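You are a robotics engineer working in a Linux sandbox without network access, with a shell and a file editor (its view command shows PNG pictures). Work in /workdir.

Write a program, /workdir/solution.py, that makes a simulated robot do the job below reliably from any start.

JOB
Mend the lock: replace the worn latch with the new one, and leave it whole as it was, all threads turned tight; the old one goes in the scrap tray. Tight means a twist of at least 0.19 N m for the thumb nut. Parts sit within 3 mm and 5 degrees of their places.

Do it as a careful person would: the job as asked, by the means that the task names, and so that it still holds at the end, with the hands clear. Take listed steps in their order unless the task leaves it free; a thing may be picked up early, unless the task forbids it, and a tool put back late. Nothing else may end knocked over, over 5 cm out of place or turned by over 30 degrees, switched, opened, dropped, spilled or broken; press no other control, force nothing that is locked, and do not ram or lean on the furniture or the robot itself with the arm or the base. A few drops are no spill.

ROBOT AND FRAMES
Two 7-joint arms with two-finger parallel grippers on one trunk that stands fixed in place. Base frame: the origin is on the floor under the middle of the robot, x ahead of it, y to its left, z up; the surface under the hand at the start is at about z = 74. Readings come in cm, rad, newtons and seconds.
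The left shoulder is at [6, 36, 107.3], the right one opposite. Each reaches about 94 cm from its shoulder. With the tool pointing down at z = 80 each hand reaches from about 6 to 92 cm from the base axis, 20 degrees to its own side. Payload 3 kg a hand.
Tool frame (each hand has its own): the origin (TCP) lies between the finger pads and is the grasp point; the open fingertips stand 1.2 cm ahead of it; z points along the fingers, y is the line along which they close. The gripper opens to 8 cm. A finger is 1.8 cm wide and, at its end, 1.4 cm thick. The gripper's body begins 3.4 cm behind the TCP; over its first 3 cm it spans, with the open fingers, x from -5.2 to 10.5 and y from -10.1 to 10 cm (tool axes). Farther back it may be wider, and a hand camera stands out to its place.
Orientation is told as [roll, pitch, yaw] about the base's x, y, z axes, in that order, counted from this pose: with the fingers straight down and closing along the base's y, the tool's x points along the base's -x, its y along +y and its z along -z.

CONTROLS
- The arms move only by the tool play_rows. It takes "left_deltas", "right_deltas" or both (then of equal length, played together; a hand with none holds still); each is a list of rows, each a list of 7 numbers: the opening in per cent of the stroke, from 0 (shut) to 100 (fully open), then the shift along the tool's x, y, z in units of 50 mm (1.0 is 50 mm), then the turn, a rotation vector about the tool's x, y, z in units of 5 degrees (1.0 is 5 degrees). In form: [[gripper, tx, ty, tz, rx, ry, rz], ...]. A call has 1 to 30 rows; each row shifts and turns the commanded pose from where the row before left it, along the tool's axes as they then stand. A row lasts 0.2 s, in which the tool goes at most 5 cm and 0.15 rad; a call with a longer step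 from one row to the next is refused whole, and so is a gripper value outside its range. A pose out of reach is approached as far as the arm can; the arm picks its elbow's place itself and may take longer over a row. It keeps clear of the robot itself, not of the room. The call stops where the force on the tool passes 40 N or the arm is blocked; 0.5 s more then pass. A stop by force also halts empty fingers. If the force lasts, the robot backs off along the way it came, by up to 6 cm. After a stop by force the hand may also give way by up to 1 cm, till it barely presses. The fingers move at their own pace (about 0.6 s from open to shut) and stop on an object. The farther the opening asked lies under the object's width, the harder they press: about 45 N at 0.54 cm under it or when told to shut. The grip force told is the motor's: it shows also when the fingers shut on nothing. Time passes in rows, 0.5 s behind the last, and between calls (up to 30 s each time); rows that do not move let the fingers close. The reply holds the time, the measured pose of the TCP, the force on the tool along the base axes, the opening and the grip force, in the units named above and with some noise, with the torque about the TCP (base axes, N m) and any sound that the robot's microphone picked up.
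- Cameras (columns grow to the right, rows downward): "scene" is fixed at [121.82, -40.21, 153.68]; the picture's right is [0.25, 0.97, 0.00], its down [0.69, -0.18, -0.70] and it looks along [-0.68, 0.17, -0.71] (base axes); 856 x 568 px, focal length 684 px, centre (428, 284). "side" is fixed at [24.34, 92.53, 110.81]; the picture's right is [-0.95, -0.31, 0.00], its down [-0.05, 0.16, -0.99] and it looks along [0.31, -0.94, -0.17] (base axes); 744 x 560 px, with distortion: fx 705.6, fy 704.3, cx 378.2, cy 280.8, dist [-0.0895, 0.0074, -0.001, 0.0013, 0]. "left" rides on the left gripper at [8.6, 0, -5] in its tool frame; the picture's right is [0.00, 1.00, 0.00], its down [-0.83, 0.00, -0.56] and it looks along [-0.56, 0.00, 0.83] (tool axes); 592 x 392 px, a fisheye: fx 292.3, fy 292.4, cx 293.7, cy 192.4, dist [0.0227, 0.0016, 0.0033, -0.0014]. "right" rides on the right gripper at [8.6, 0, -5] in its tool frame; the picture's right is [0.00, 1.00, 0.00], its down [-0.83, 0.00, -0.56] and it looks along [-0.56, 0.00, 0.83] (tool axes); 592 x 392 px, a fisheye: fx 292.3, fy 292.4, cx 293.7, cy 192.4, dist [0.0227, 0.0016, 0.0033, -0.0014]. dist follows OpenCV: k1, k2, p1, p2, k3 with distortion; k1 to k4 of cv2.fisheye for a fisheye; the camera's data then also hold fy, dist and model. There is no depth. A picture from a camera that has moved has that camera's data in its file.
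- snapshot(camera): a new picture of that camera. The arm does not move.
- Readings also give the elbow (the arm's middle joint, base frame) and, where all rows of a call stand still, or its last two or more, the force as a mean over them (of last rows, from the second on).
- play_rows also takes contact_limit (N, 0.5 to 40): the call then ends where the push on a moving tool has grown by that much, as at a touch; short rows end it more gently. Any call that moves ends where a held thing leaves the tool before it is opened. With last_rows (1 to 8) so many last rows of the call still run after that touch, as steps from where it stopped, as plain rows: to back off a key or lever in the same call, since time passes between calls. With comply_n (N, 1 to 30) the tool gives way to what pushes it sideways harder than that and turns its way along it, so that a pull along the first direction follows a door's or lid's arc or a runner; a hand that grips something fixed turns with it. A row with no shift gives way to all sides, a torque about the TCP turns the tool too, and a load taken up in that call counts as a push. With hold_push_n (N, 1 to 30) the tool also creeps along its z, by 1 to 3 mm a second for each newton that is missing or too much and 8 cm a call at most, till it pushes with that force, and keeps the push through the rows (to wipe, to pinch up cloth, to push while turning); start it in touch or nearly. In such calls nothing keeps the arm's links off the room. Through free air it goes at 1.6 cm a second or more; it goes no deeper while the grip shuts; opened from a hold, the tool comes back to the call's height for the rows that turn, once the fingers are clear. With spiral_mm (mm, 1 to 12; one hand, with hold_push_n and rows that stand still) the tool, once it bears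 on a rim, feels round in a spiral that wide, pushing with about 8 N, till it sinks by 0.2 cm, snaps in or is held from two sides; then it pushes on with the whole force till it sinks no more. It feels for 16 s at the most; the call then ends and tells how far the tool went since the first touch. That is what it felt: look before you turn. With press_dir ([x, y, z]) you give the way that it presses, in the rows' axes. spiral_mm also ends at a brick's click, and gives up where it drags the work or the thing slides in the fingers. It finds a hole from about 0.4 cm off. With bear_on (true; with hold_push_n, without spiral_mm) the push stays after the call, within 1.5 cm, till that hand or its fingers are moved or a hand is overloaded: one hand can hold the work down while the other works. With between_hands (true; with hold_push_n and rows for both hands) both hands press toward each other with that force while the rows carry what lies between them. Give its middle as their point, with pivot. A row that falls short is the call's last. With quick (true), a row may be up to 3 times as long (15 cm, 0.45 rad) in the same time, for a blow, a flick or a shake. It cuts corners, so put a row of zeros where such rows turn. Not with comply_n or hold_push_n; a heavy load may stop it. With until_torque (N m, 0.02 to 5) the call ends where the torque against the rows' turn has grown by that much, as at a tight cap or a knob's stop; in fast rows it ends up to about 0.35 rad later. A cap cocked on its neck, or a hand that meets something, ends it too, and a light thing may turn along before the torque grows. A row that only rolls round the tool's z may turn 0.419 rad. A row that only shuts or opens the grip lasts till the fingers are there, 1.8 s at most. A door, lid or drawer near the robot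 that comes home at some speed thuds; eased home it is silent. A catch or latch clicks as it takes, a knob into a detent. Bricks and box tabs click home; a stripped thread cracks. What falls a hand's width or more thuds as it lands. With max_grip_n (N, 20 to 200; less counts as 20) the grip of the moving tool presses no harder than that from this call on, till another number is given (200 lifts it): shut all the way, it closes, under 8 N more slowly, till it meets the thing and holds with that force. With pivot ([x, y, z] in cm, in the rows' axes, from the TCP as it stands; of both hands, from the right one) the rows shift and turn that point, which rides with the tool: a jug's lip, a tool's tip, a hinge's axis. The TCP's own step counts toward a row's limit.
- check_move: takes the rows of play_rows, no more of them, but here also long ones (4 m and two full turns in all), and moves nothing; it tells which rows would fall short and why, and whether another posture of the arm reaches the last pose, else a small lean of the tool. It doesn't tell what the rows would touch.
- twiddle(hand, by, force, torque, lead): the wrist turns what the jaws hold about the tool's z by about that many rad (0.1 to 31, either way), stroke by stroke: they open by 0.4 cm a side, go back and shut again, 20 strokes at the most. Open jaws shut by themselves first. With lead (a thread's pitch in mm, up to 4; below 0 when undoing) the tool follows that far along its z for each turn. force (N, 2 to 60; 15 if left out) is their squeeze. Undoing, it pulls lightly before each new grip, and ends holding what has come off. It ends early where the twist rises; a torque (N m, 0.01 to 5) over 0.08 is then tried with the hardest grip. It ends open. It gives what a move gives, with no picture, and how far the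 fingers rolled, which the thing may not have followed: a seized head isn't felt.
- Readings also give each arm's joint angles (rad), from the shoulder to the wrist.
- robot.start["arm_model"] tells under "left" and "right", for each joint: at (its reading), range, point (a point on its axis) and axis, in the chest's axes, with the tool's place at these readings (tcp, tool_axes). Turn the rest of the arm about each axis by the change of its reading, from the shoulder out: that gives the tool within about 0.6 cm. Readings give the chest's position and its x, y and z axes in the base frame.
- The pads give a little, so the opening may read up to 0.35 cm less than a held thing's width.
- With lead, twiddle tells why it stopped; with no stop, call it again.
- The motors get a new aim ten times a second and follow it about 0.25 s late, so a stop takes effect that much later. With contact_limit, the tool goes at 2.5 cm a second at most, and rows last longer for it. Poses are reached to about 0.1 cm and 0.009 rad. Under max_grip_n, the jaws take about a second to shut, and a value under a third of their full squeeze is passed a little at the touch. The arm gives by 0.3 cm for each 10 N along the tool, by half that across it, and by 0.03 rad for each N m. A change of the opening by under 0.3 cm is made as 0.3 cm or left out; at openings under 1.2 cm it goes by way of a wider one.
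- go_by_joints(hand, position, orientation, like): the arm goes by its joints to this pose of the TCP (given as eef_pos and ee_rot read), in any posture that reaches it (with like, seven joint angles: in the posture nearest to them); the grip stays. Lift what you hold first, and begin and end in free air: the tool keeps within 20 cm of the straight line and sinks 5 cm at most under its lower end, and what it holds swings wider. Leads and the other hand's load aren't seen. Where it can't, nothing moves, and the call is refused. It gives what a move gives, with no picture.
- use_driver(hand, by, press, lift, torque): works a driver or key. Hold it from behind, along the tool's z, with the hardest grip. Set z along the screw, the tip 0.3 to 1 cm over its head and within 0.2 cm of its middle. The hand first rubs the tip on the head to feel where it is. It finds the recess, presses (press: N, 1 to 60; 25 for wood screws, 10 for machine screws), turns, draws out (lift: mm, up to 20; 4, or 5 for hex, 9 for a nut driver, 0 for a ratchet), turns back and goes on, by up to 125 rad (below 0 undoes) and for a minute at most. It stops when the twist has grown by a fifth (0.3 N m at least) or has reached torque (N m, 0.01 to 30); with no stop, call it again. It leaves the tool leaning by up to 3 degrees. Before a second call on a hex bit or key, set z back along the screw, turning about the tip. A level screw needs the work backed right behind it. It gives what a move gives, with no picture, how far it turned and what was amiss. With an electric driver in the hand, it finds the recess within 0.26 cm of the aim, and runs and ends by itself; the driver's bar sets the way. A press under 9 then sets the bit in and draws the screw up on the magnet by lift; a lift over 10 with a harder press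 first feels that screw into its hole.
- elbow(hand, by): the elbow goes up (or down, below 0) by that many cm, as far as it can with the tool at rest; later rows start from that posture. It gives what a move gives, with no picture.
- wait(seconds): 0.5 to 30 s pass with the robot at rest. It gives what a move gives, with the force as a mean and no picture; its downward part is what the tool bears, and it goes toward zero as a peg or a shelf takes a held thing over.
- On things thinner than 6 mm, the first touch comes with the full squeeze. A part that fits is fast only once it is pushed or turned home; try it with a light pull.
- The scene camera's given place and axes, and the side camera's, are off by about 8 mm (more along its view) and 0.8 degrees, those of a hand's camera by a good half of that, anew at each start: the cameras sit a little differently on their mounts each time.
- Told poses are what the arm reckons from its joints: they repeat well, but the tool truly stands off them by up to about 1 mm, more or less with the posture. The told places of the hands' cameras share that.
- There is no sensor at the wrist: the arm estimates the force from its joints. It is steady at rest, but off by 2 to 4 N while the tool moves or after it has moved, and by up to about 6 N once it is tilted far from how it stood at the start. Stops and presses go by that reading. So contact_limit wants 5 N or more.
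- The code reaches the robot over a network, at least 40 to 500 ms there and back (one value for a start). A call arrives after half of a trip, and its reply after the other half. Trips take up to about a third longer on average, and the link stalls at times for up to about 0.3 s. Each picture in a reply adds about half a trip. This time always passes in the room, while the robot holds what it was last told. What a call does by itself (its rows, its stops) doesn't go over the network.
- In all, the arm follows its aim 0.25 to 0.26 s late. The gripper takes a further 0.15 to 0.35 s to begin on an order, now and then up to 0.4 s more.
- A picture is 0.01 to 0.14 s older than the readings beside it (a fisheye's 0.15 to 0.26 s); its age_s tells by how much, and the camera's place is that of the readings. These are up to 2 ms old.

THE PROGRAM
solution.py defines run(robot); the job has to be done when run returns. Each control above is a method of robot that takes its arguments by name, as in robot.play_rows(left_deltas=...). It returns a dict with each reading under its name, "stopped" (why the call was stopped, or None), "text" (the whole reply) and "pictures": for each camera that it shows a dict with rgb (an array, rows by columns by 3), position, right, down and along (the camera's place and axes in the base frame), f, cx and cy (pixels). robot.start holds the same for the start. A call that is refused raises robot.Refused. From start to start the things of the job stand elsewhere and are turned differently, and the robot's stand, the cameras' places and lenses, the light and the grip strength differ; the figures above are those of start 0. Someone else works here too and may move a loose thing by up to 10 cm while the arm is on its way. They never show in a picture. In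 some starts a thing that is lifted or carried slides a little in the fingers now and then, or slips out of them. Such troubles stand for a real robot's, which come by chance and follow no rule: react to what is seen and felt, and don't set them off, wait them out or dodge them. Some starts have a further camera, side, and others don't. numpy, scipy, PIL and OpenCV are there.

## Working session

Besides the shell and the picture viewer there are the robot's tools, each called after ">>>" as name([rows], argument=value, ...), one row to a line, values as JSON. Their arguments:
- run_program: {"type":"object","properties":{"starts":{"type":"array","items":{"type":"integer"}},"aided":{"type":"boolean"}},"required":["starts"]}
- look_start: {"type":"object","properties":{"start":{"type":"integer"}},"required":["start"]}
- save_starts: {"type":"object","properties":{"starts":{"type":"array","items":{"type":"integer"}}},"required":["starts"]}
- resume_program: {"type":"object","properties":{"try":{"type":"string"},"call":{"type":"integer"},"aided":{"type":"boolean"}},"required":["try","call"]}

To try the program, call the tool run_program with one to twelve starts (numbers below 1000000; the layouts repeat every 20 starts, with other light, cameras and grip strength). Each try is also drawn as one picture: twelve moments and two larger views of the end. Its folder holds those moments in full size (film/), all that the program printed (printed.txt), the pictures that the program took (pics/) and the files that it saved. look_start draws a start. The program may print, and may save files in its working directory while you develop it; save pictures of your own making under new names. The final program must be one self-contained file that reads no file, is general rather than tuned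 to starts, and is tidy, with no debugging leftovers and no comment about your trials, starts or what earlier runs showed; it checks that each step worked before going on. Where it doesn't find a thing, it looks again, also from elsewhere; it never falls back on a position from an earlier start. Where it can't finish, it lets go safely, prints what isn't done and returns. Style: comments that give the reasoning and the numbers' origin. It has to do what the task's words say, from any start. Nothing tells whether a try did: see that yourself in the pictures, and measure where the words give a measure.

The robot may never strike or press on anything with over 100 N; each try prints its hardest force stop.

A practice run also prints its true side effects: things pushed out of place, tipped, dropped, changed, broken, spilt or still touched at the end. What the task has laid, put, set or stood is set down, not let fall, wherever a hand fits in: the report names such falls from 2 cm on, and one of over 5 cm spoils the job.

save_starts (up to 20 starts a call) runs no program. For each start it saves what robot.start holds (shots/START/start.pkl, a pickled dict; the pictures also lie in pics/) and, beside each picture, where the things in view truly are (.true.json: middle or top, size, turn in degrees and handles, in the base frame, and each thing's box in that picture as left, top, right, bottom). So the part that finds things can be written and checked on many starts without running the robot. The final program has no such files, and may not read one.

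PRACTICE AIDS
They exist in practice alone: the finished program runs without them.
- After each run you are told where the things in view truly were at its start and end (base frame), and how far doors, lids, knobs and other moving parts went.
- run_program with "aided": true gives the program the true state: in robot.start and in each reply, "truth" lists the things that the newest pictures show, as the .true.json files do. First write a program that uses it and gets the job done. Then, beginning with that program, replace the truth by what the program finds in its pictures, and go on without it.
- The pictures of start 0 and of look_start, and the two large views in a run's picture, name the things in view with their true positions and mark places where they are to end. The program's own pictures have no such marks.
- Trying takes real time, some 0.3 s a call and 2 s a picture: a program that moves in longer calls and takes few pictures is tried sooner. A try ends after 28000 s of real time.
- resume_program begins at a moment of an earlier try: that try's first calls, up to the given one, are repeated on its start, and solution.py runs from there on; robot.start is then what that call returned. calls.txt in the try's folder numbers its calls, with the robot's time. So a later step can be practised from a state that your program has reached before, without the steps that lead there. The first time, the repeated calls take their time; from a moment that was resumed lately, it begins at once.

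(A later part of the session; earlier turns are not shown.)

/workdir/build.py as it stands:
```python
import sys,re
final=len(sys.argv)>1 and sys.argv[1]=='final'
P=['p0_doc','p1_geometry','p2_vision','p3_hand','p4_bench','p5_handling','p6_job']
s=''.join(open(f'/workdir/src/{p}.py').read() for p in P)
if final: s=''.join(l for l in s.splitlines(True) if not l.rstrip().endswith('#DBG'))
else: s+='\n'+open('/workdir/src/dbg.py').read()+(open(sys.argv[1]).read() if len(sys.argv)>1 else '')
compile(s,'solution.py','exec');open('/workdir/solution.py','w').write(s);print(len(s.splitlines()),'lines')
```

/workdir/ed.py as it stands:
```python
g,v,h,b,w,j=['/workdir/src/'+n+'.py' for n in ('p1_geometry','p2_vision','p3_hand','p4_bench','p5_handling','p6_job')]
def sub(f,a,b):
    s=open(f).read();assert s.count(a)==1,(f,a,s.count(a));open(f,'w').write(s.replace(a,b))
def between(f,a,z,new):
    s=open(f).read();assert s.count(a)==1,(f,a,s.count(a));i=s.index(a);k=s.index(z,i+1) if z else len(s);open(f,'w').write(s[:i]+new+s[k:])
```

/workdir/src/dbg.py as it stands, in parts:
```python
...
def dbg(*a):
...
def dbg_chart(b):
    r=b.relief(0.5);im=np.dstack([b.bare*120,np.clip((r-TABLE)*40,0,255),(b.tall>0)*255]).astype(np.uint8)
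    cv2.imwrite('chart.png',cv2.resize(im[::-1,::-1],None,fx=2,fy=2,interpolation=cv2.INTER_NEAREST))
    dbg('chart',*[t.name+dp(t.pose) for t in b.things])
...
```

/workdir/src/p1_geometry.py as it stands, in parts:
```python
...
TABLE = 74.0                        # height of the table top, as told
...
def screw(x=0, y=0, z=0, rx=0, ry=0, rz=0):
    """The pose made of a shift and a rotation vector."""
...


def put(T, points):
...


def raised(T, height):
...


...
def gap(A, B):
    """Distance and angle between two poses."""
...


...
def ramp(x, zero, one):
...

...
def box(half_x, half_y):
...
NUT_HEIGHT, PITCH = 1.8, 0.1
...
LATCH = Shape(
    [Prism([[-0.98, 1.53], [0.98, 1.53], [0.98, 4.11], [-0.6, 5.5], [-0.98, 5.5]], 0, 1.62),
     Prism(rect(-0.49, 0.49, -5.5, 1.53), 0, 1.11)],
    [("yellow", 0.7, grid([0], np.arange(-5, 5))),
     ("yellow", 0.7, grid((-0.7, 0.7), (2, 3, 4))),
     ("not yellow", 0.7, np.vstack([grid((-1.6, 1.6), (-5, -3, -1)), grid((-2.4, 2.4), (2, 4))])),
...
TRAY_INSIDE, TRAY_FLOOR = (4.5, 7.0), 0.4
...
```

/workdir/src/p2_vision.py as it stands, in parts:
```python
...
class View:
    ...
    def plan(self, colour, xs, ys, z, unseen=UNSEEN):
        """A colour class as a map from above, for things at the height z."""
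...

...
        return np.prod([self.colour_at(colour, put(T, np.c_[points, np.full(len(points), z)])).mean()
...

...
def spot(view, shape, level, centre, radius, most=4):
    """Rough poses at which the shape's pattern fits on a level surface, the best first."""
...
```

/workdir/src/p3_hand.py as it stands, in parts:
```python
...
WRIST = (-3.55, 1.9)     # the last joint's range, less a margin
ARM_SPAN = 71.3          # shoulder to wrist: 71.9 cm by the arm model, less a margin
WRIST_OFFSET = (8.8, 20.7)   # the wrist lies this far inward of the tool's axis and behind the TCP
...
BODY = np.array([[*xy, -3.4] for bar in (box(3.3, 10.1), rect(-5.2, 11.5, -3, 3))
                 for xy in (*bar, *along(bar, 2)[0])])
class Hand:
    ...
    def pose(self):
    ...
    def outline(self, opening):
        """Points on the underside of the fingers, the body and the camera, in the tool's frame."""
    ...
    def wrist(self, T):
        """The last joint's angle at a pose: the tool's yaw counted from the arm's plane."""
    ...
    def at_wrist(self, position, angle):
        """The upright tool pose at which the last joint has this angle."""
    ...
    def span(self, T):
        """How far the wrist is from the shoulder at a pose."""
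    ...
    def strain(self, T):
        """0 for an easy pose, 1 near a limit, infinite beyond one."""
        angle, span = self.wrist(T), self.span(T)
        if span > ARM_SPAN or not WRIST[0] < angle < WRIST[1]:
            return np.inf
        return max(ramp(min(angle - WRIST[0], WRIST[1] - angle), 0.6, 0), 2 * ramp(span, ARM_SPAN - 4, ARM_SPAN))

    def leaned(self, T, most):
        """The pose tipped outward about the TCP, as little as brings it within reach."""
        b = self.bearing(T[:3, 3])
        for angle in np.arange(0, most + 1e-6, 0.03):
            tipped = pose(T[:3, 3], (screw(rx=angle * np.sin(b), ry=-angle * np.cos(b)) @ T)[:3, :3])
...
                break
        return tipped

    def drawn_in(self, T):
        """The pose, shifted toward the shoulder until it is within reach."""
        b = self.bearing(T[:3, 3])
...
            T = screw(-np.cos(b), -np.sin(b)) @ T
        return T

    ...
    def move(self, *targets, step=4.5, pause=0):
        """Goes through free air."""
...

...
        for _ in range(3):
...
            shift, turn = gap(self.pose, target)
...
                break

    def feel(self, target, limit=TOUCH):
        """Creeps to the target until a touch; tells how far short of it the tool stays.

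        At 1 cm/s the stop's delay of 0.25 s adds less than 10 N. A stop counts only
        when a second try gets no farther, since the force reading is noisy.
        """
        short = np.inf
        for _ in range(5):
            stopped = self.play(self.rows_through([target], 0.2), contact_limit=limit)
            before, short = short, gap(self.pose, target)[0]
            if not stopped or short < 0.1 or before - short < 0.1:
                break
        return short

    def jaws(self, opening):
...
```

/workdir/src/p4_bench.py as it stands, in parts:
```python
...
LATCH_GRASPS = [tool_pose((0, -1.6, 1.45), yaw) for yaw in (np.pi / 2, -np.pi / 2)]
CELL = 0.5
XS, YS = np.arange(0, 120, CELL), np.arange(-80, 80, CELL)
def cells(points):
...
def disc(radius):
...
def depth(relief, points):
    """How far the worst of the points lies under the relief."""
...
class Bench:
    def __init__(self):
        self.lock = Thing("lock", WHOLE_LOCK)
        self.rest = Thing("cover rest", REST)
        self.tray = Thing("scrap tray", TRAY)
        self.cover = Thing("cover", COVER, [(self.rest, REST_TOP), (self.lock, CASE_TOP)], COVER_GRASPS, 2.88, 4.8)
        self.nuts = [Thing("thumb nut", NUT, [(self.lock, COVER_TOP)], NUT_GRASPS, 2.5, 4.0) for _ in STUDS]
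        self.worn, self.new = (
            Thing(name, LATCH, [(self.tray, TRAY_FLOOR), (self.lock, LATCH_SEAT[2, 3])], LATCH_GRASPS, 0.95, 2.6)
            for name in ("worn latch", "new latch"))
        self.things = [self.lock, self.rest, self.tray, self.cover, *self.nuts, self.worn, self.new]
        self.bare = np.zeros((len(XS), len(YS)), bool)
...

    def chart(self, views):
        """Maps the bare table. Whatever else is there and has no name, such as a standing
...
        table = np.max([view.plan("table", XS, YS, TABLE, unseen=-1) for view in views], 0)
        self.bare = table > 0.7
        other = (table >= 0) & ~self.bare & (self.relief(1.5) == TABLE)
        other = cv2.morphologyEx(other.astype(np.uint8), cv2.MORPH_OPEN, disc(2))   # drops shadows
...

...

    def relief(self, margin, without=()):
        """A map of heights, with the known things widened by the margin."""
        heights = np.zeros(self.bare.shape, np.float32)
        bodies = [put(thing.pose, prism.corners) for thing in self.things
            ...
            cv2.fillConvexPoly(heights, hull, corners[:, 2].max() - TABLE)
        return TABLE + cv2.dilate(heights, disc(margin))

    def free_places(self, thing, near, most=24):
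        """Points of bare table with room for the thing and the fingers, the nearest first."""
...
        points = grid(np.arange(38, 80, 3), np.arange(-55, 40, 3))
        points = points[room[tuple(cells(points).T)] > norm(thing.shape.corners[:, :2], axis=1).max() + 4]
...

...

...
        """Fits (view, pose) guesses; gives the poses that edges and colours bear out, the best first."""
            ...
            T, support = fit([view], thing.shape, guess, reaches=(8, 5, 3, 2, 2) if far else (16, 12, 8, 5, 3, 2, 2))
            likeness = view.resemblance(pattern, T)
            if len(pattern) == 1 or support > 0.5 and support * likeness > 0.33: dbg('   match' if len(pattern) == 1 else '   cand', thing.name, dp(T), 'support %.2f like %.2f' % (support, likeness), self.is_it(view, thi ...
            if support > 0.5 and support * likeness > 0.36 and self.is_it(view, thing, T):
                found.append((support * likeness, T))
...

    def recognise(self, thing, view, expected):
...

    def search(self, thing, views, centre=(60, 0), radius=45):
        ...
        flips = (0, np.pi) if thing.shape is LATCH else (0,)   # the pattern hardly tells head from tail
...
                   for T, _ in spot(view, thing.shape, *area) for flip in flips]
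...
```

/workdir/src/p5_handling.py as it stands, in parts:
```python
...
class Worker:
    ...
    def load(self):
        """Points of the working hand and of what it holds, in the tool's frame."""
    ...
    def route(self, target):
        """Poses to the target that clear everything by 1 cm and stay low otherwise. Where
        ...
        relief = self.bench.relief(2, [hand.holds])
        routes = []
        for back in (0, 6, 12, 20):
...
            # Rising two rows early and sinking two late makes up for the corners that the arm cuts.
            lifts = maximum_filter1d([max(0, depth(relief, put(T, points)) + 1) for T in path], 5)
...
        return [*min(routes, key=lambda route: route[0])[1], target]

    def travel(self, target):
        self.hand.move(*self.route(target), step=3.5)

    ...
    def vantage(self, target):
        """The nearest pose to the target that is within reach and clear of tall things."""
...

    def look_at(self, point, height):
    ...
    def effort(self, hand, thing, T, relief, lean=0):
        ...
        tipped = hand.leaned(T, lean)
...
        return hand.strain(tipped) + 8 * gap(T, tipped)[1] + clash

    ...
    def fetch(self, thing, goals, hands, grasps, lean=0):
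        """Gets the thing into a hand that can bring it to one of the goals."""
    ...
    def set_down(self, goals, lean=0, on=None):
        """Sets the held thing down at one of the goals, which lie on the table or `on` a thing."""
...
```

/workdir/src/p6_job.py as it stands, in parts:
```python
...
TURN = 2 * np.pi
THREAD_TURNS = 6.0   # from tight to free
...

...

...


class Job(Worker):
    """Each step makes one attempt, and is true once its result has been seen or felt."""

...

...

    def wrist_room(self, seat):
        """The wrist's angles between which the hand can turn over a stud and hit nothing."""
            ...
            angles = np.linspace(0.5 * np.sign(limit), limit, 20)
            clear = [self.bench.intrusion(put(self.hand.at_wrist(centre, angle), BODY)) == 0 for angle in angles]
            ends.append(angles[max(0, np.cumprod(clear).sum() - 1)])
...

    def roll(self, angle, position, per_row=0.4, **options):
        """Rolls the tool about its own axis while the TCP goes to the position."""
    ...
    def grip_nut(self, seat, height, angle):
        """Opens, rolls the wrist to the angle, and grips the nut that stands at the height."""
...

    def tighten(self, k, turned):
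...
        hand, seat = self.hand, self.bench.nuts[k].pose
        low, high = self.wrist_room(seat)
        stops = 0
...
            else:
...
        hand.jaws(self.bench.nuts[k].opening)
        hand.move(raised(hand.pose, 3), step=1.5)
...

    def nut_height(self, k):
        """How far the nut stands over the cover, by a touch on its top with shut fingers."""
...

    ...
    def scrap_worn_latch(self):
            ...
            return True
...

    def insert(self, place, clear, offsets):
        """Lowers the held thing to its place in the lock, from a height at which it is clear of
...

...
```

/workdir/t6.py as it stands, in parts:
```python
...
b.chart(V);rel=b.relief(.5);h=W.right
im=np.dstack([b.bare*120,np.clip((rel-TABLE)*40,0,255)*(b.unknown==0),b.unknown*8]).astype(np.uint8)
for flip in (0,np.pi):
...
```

>>> run_program(starts=[2,5,8,12], aided=true)

```text
start 2: the program ran to its end; ended at 309 s after 250 calls; force stops 0; side effects: none; picture: runs/016_start2/film.png
truly, at the start (base frame, cm): new latch middle [45.7, 7.1, 74.8], turned -6.0 degrees; lock cover middle [59.0, -11.0, 79.0], turned -90.0 degrees; thumb nut middle [58.6, -7.6, 79.2], turned -90.0 degrees; thumb nut middle [55.2, -17.0, 79.2], turned -90.0 degrees; worn latch middle [61.2, -7.8, 77.0], turned -90.0 degrees; lock scrap top [72.6, 15.9, 74.4], turned -78.0 degrees; scrap tray middle [72.6, 15.9, 75.5], turned -78.0 degrees; cover rest middle [62.0, -35.5, 74.6], turned -90.0 degrees; leaflet middle [89.6, -19.8, 87.3], turned -107.0 degrees
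truly, at the end (base frame, cm): new latch middle [45.7, 7.1, 74.8], turned -6.0 degrees; lock cover middle [59.0, -11.0, 79.0], turned -90.0 degrees; thumb nut middle [58.6, -7.6, 79.2], turned -115.0 degrees; thumb nut middle [55.2, -17.0, 79.2], turned -118.0 degrees; worn latch middle [61.2, -7.8, 77.0], turned -90.0 degrees; lock scrap top [72.6, 15.9, 74.4], turned -78.0 degrees; cover rest middle [62.0, -35.5, 74.6], turned -90.0 degrees; leaflet middle [89.6, -19.8, 87.3], turned -107.0 degrees; scrap tray middle [72.6, 15.9, 75.5], turned -78.0 degrees
F 44.2 0.3:0.56/-104/0.03 0.3:0.03/-104/-0.21 0.3:0.13/-108/-0.06 0.36:0.11/-108/-0.09 0.36:0.14/-109/-0.18 0.42:0.14/-109/0.04 0.42:0.20/-111/0.19 0.42:0.17/-111/-0.06 0.42:0.15/-111/0.03 0.5:0.20/-112/0.06 5:0.78/-114/0.54 5:0.79/-115/0.23
F 43.8 undo -21 0.3:0.79/-66/-0.36 0.3:0.80/-105/0.00 0.3:0.02/-108/-0.15 0.36:0.02/-111/-0.39 0.36:0.07/-113/-0.35 0.42:0.06/-113/0.05 0.42:0.09/-113/0.01 0.42:0.08/-113/0.03 0.42:0.09/-113/-0.09 0.5:0.11/-114/-0.03 5:0.79/-117/0.57 5:0.79/-118/0.25

start 5: the program ran to its end; ended at 286 s after 229 calls; force stops 0; side effects: none; picture: runs/016_start5/film.png
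truly, at the start (base frame, cm): new latch middle [45.6, -11.2, 74.8], turned -109.0 degrees; lock cover middle [64.0, -16.0, 79.0], turned -90.0 degrees; thumb nut middle [63.6, -12.6, 79.2], turned -90.0 degrees; thumb nut middle [60.2, -22.0, 79.2], turned -90.0 degrees; worn latch middle [66.2, -12.8, 77.0], turned -90.0 degrees; lock scrap top [73.0, 3.9, 74.4], turned -8.0 degrees; scrap tray middle [73.0, 3.9, 75.5], turned -8.0 degrees; cover rest middle [67.0, -40.5, 74.6], turned -90.0 degrees; leaflet middle [89.9, -29.5, 87.3], turned -87.0 degrees
truly, at the end (base frame, cm): new latch middle [45.6, -11.2, 74.8], turned -109.0 degrees; lock cover middle [64.0, -16.0, 79.0], turned -90.0 degrees; thumb nut middle [63.6, -12.6, 79.2], turned -116.0 degrees; thumb nut middle [60.2, -22.0, 79.2], turned -118.0 degrees; worn latch middle [66.2, -12.8, 77.0], turned -90.0 degrees; lock scrap top [73.0, 3.9, 74.4], turned -8.0 degrees; cover rest middle [67.0, -40.5, 74.6], turned -90.0 degrees; leaflet middle [89.9, -29.5, 87.3], turned -87.0 degrees; scrap tray middle [73.0, 3.9, 75.5], turned -8.0 degrees
F 38.0 0.3:0.51/-107/-0.07 0.3:0.01/-109/-0.26 0.3:0.06/-110/-0.10 0.36:0.03/-110/0.12 0.36:0.06/-110/0.04 0.42:0.07/-111/0.00 0.42:0.62/-112/-0.17 0.42:0.12/-113/-0.04 0.42:0.10/-113/0.12 0.5:0.79/-115/0.37 5:0.79/-116/0.38 5:0.79/-116/0.37
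F 38.2 undo -23 0.3:0.80/-69/0.13 0.3:0.79/-102/0.01 0.3:0.45/-111/-0.19 0.36:0.47/-113/-0.16 0.36:0.04/-115/0.04 0.42:0.01/-115/-0.19 0.42:0.02/-115/0.08 0.42:0.02/-116/0.30 0.42:0.02/-116/0.04 0.5:0.03/-116/0.20 5:0.80/-117/-0.06 5:0.79/-118/0.19

start 8: the program ran to its end; ended at 365 s after 244 calls; force stops 0; side effects: none; picture: runs/016_start8/film.png
truly, at the start (base frame, cm): new latch middle [48.1, 10.9, 74.8], turned 102.0 degrees; lock cover middle [59.0, -11.0, 79.0], turned -90.0 degrees; thumb nut middle [58.6, -7.6, 79.2], turned -90.0 degrees; thumb nut middle [55.2, -17.0, 79.2], turned -90.0 degrees; worn latch middle [61.2, -7.8, 77.0], turned -90.0 degrees; lock scrap top [61.0, 16.4, 74.4], turned -81.0 degrees; scrap tray middle [61.0, 16.4, 75.5], turned -81.0 degrees; cover rest middle [62.0, -35.5, 74.6], turned -90.0 degrees
truly, at the end (base frame, cm): new latch middle [48.1, 10.9, 74.8], turned 102.0 degrees; lock cover middle [59.0, -11.0, 79.0], turned -90.0 degrees; thumb nut middle [58.6, -7.6, 79.2], turned -117.0 degrees; thumb nut middle [55.2, -17.0, 79.2], turned -121.0 degrees; worn latch middle [61.2, -7.8, 77.0], turned -90.0 degrees; lock scrap top [61.0, 16.4, 74.4], turned -81.0 degrees; cover rest middle [62.0, -35.5, 74.6], turned -90.0 degrees; scrap tray middle [61.0, 16.4, 75.5], turned -81.0 degrees; leaflet middle [91.0, -25.7, 87.3], turned -87.0 degrees
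F 41.9 0.3:0.14/-98/-0.23 0.3:0.23/-113/-0.18 0.3:0.19/-113/-0.18 0.36:0.20/-113/-0.06 0.36:0.23/-113/0.26 0.42:0.21/-113/0.02 0.42:0.23/-113/0.33 0.42:0.20/-114/-0.01 0.42:0.20/-114/-0.14 0.5:0.78/-115/0.37 5:0.78/-116/0.14 5:0.79/-117/0.09
F 42.7 undo -21 0.3:0.80/-66/0.00 0.3:0.49/-94/0.13 0.3:0.18/-103/-0.16 0.36:0.08/-108/0.09 0.36:0.03/-111/-0.17 0.42:0.07/-112/-0.09 0.42:0.10/-113/0.04 0.42:0.10/-114/-0.04 0.42:0.10/-114/-0.21 0.5:0.79/-119/0.30 5:0.79/-120/0.53 5:0.78/-121/0.42

start 12: the program ran to its end; ended at 326 s after 246 calls; force stops 0; side effects: none; picture: runs/016_start12/film.png
truly, at the start (base frame, cm): new latch middle [59.2, 13.3, 74.8], turned 56.0 degrees; lock cover middle [59.0, -16.0, 79.0], turned -90.0 degrees; thumb nut middle [58.6, -12.6, 79.2], turned -90.0 degrees; thumb nut middle [55.2, -22.0, 79.2], turned -90.0 degrees; worn latch middle [61.2, -12.8, 77.0], turned -90.0 degrees; lock scrap top [74.2, 8.9, 74.4], turned -124.0 degrees; cover rest middle [62.0, -40.5, 74.6], turned -90.0 degrees; scrap tray middle [74.2, 8.9, 75.5], turned -124.0 degrees; leaflet middle [91.2, -30.8, 87.3], turned -84.0 degrees
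truly, at the end (base frame, cm): new latch middle [59.2, 13.3, 74.8], turned 56.0 degrees; lock cover middle [59.0, -16.0, 79.0], turned -90.0 degrees; thumb nut middle [58.6, -12.6, 79.2], turned -116.0 degrees; thumb nut middle [55.2, -22.0, 79.2], turned -120.0 degrees; worn latch middle [61.2, -12.8, 77.0], turned -90.0 degrees; lock scrap top [74.2, 8.9, 74.4], turned -124.0 degrees; cover rest middle [62.0, -40.5, 74.6], turned -90.0 degrees; leaflet middle [91.2, -30.8, 87.3], turned -84.0 degrees; scrap tray middle [74.2, 8.9, 75.5], turned -124.0 degrees
F 45.8 0.3:0.11/-95/0.02 0.3:0.08/-100/0.10 0.3:0.06/-104/0.11 0.36:0.04/-107/-0.03 0.36:0.05/-109/-0.09 0.42:0.11/-111/0.03 0.42:0.10/-111/-0.06 0.42:0.11/-111/-0.19 0.42:0.09/-111/0.07 0.5:0.69/-114/-0.07 5:0.79/-115/0.24 5:0.79/-116/0.51
F 45.6 undo -23 0.3:0.81/-69/-0.03 0.3:0.50/-97/0.12 0.3:0.28/-101/-0.08 0.36:0.51/-113/-0.16 0.36:0.07/-116/-0.11 0.42:0.06/-116/0.17 0.42:0.06/-117/-0.22 0.42:0.06/-117/-0.02 0.42:0.07/-117/-0.15 0.5:0.61/-118/-0.03 5:0.80/-119/0.27 5:0.79/-120/0.61
```

View /workdir/v/a.png

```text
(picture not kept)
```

```bash
cd /workdir && python3 - <<'E'
from ed import *
# reach
sub(h,"ARM_SPAN = 70.3 ","ARM_SPAN = 71.3 ")
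sub(h,"ramp(span, ARM_SPAN - 3, ARM_SPAN))","2 * ramp(span, ARM_SPAN - 4, ARM_SPAN))")
sub(h,"if self.span(tipped) <= ARM_SPAN:","if self.span(tipped) <= ARM_SPAN - 1:")
sub(h,"while self.span(T) > ARM_SPAN - 1:","while self.span(T) > ARM_SPAN - 2:")
between(h,'    def settle(','    def feel(','''    def settle(self, target):
        """A move ends up to 1 mm off; repeating what is missing about halves that."""
        for _ in range(3):
            self.move(target, step=2)
            shift, turn = gap(self.pose, target)
            if shift < 0.07 and turn < 0.007:
                break

''')
# tall things are a cost, not a hill
sub(b,"        self.unknown = np.zeros(self.bare.shape, np.float32)","        self.tall = np.zeros(self.bare.shape)")
between(b,'    def chart(','    def relief(','''    def chart(self, views):
        """Maps the bare table. Whatever else is there and has no name, such as a standing
        leaflet, counts as tall and as 1.5 cm wider than it looks."""
        table = np.max([view.plan("table", XS, YS, TABLE, unseen=-1) for view in views], 0)
        self.bare = table > 0.7
        other = (table >= 0) & ~self.bare & (self.relief(1.5) == TABLE)
        other = cv2.morphologyEx(other.astype(np.uint8), cv2.MORPH_OPEN, disc(2))   # drops shadows
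        self.tall = CELL * distance_transform_edt(cv2.dilate(other, disc(1.5)))

    def intrusion(self, points):
        """How far the worst of the points reaches into something tall, of up to 28 cm."""
        return (self.tall[tuple(cells(points).T)] * (points[:, 2] < TABLE + 28)).max()

''')
sub(b,"TABLE + np.maximum(cv2.dilate(heights, disc(margin)), self.unknown)","TABLE + cv2.dilate(heights, disc(margin))")
sub(b,'''        free = self.bare & (self.relief(0, [thing]) == TABLE)
        room = CELL * distance_transform_edt(free | ~cv2.morphologyEx(
            (~free).astype(np.uint8), cv2.MORPH_OPEN, disc(0.5)).astype(bool))
''','''        unnamed = cv2.morphologyEx((~self.bare).astype(np.uint8), cv2.MORPH_OPEN, disc(0.5))
        room = CELL * distance_transform_edt((unnamed == 0) & (self.relief(0, [thing]) == TABLE))
''')
between(w,'        routes = []\n','    def travel(','''        routes = []
        for back in (0, 6, 12, 20):
            stops = [hand.pose, *([screw(-back) @ T for T in (hand.pose, target)] if back else []), target]
            path = [hand.pose] + [T for a, b in zip(stops, stops[1:]) for T in hand.path(a, b, 2.9)[1:]]
            # Rising two rows early and sinking two late makes up for the corners that the arm cuts.
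            lifts = maximum_filter1d([max(0, depth(relief, put(T, points)) + 1) for T in path], 5)
            path = [raised(T, lift) for T, lift in zip(path, lifts)]
            intrusions = [self.bench.intrusion(put(T, points)) for T in path]
            routes.append((10 * max(intrusions) + sum(intrusions) + back / 2, path))
        return [*min(routes, key=lambda route: route[0])[1], target]

''')
sub(w,'''        relief, target = self.bench.relief(2, [self.hand.holds]), self.hand.drawn_in(target)
        while depth(relief, put(target, self.load())) > 0 and target[0, 3] > 35:
            target = screw(-1, z=0.3) @ target
        return target
''','''        target = self.hand.drawn_in(target)
        shifted = [screw(-back) @ target for back in range(12)]
        return min(shifted, key=lambda T: self.bench.intrusion(put(T, self.load())))
''')
sub(w,'''        clash = max(0, depth(relief, put(tipped, hand.outline(thing.opening))))
''','''        points = put(tipped, hand.outline(thing.opening))
        clash = max(0, depth(relief, points)) + 3 * self.bench.intrusion(points)
''')
sub(j,'''        hand, relief = self.hand, self.bench.relief(0.5)
        centre''','''        centre''')
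sub(j,"[depth(relief, put(hand.at_wrist(centre, angle), BODY)) < 0 for","[self.bench.intrusion(put(self.hand.at_wrist(centre, angle), BODY)) == 0 for")
# recognition at an expected place
sub(v,'''    def resemblance(self, shape, T):
        """How well the shape's pattern fits at a pose, from 0 to 1."""''','''    def resemblance(self, pattern, T):
        """How well a pattern fits at a pose, from 0 to 1."""''')
sub(v,"                        for colour, z, points in shape.pattern])","                        for colour, z, points in pattern])")
sub(b,"def match(self, thing, guesses, least=0.4):","def match(self, thing, guesses, pattern):")
sub(b,"view.resemblance(thing.shape, T)","view.resemblance(pattern, T)")
sub(b,"if least < 0.3 or support > 0.5 and support * likeness > 0.33: dbg('   match' if least < 0.3 else","if len(pattern) == 1 or support > 0.5 and support * likeness > 0.33: dbg('   match' if len(pattern) == 1 else")
sub(b,"support > 0.55 and support * likeness > least and","support > 0.5 and support * likeness > 0.36 and")
sub(b,'''        """The thing's exact pose, if it is about where expected. That takes less proof than a
        find elsewhere: inside the lock, brass all round spoils any pattern."""
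        return next((T for T in self.match(thing, [(view, expected)], 0.12) if gap(T, expected)[0] < 1.5), None)
''','''        """The thing's exact pose, if it is about where expected. There its own colour is proof
        enough: inside the lock, the brass all round spoils the rest of a pattern."""
        found = self.match(thing, [(view, expected)], thing.shape.pattern[:1])
        return found[0] if found and gap(found[0], expected)[0] < 1.5 else None
''')
sub(b,'''        return self.match(thing, [(view, T @ screw(rz=flip)) for view in views for area in areas
                                  for T, _ in spot(view, thing.shape, *area) for flip in flips])
''','''        guesses = [(view, T @ screw(rz=flip)) for view in views for area in areas
                   for T, _ in spot(view, thing.shape, *area) for flip in flips]
        return self.match(thing, guesses, thing.shape.pattern)
''')
# tray places
between(j,'        # Lengthwise in the tray','    def insert(','''        goals = [bench.tray.pose @ place for place in places_in_tray()]
        self.fetch(worn, goals, [self.right, self.left], worn.grasps, lean=0.35)
        self.set_down(goals, lean=0.35, on=bench.tray)

''')
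sub(j,'''class Job(Worker):''','''def places_in_tray():
    """Poses for a latch at which it and the fingers on it keep 5 mm from the tray's walls."""
    fingers = np.c_[box(3.2, 0.9) + LATCH_GRASPS[0][:2, 3], np.zeros(4)]
    places = [screw(x, y, TRAY_FLOOR, rz=yaw + flip) for x, y, yaw, flip in itertools.product(
        (0, 0.7, -0.7), (0, 0.9, -0.9), (0, 0.25, -0.25, 0.5, -0.5), (0, np.pi))]
    return [T for T in places
            if (abs(put(T, np.vstack([LATCH.corners, fingers]))[:, :2]) < np.subtract(TRAY_INSIDE, 0.5)).all()]


class Job(Worker):''')
# tightening
sub(j,"TIGHT = 0.3          # N m: the 0.19 asked, and 0.1 for the noise of the torque reading","TIGHT = 0.36         # N m: the 0.19 asked, 0.1 for the wrist's own friction, and a margin")
between(j,'    def tighten(','    def nut_height(','''    def tighten(self, k, turned):
        """Turns the nut home, slowly toward the end, since a stop takes a quarter second. The
        torque reading is noisy, so tight is when three fresh grips in a row are stopped."""
        hand, seat = self.hand, self.bench.nuts[k].pose
        low, high = self.wrist_room(seat)
        stops = 0
        while stops < 3 and turned < (THREAD_TURNS + 3) * TURN:
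            left = max(0, THREAD_TURNS * TURN - turned)
            if left > 2 and not stops:
                start, angle, per_row = low, min(high - low, left - 1), 0.4
            else:
                start, angle, per_row = -0.5, 1.0, 0.04
            self.grip_nut(seat, PITCH * left / TURN, start)
            end = hand.pose[:3, 3] - (0, 0, PITCH * angle / TURN)
            stops = stops + 1 if self.roll(angle, end, per_row, until_torque=TIGHT) else 0
            turned += hand.wrist(hand.pose) - start
            dbg('tighten', turned / TURN, hand.wrist(hand.pose) - start, stops)  #DBG
        hand.jaws(self.bench.nuts[k].opening)
        hand.move(raised(hand.pose, 3), step=1.5)
        return stops == 3

''')
sub('src/dbg.py',"b.unknown*8","(b.tall>0)*255")
E
python3 build.py
```

```text
1334 lines
```

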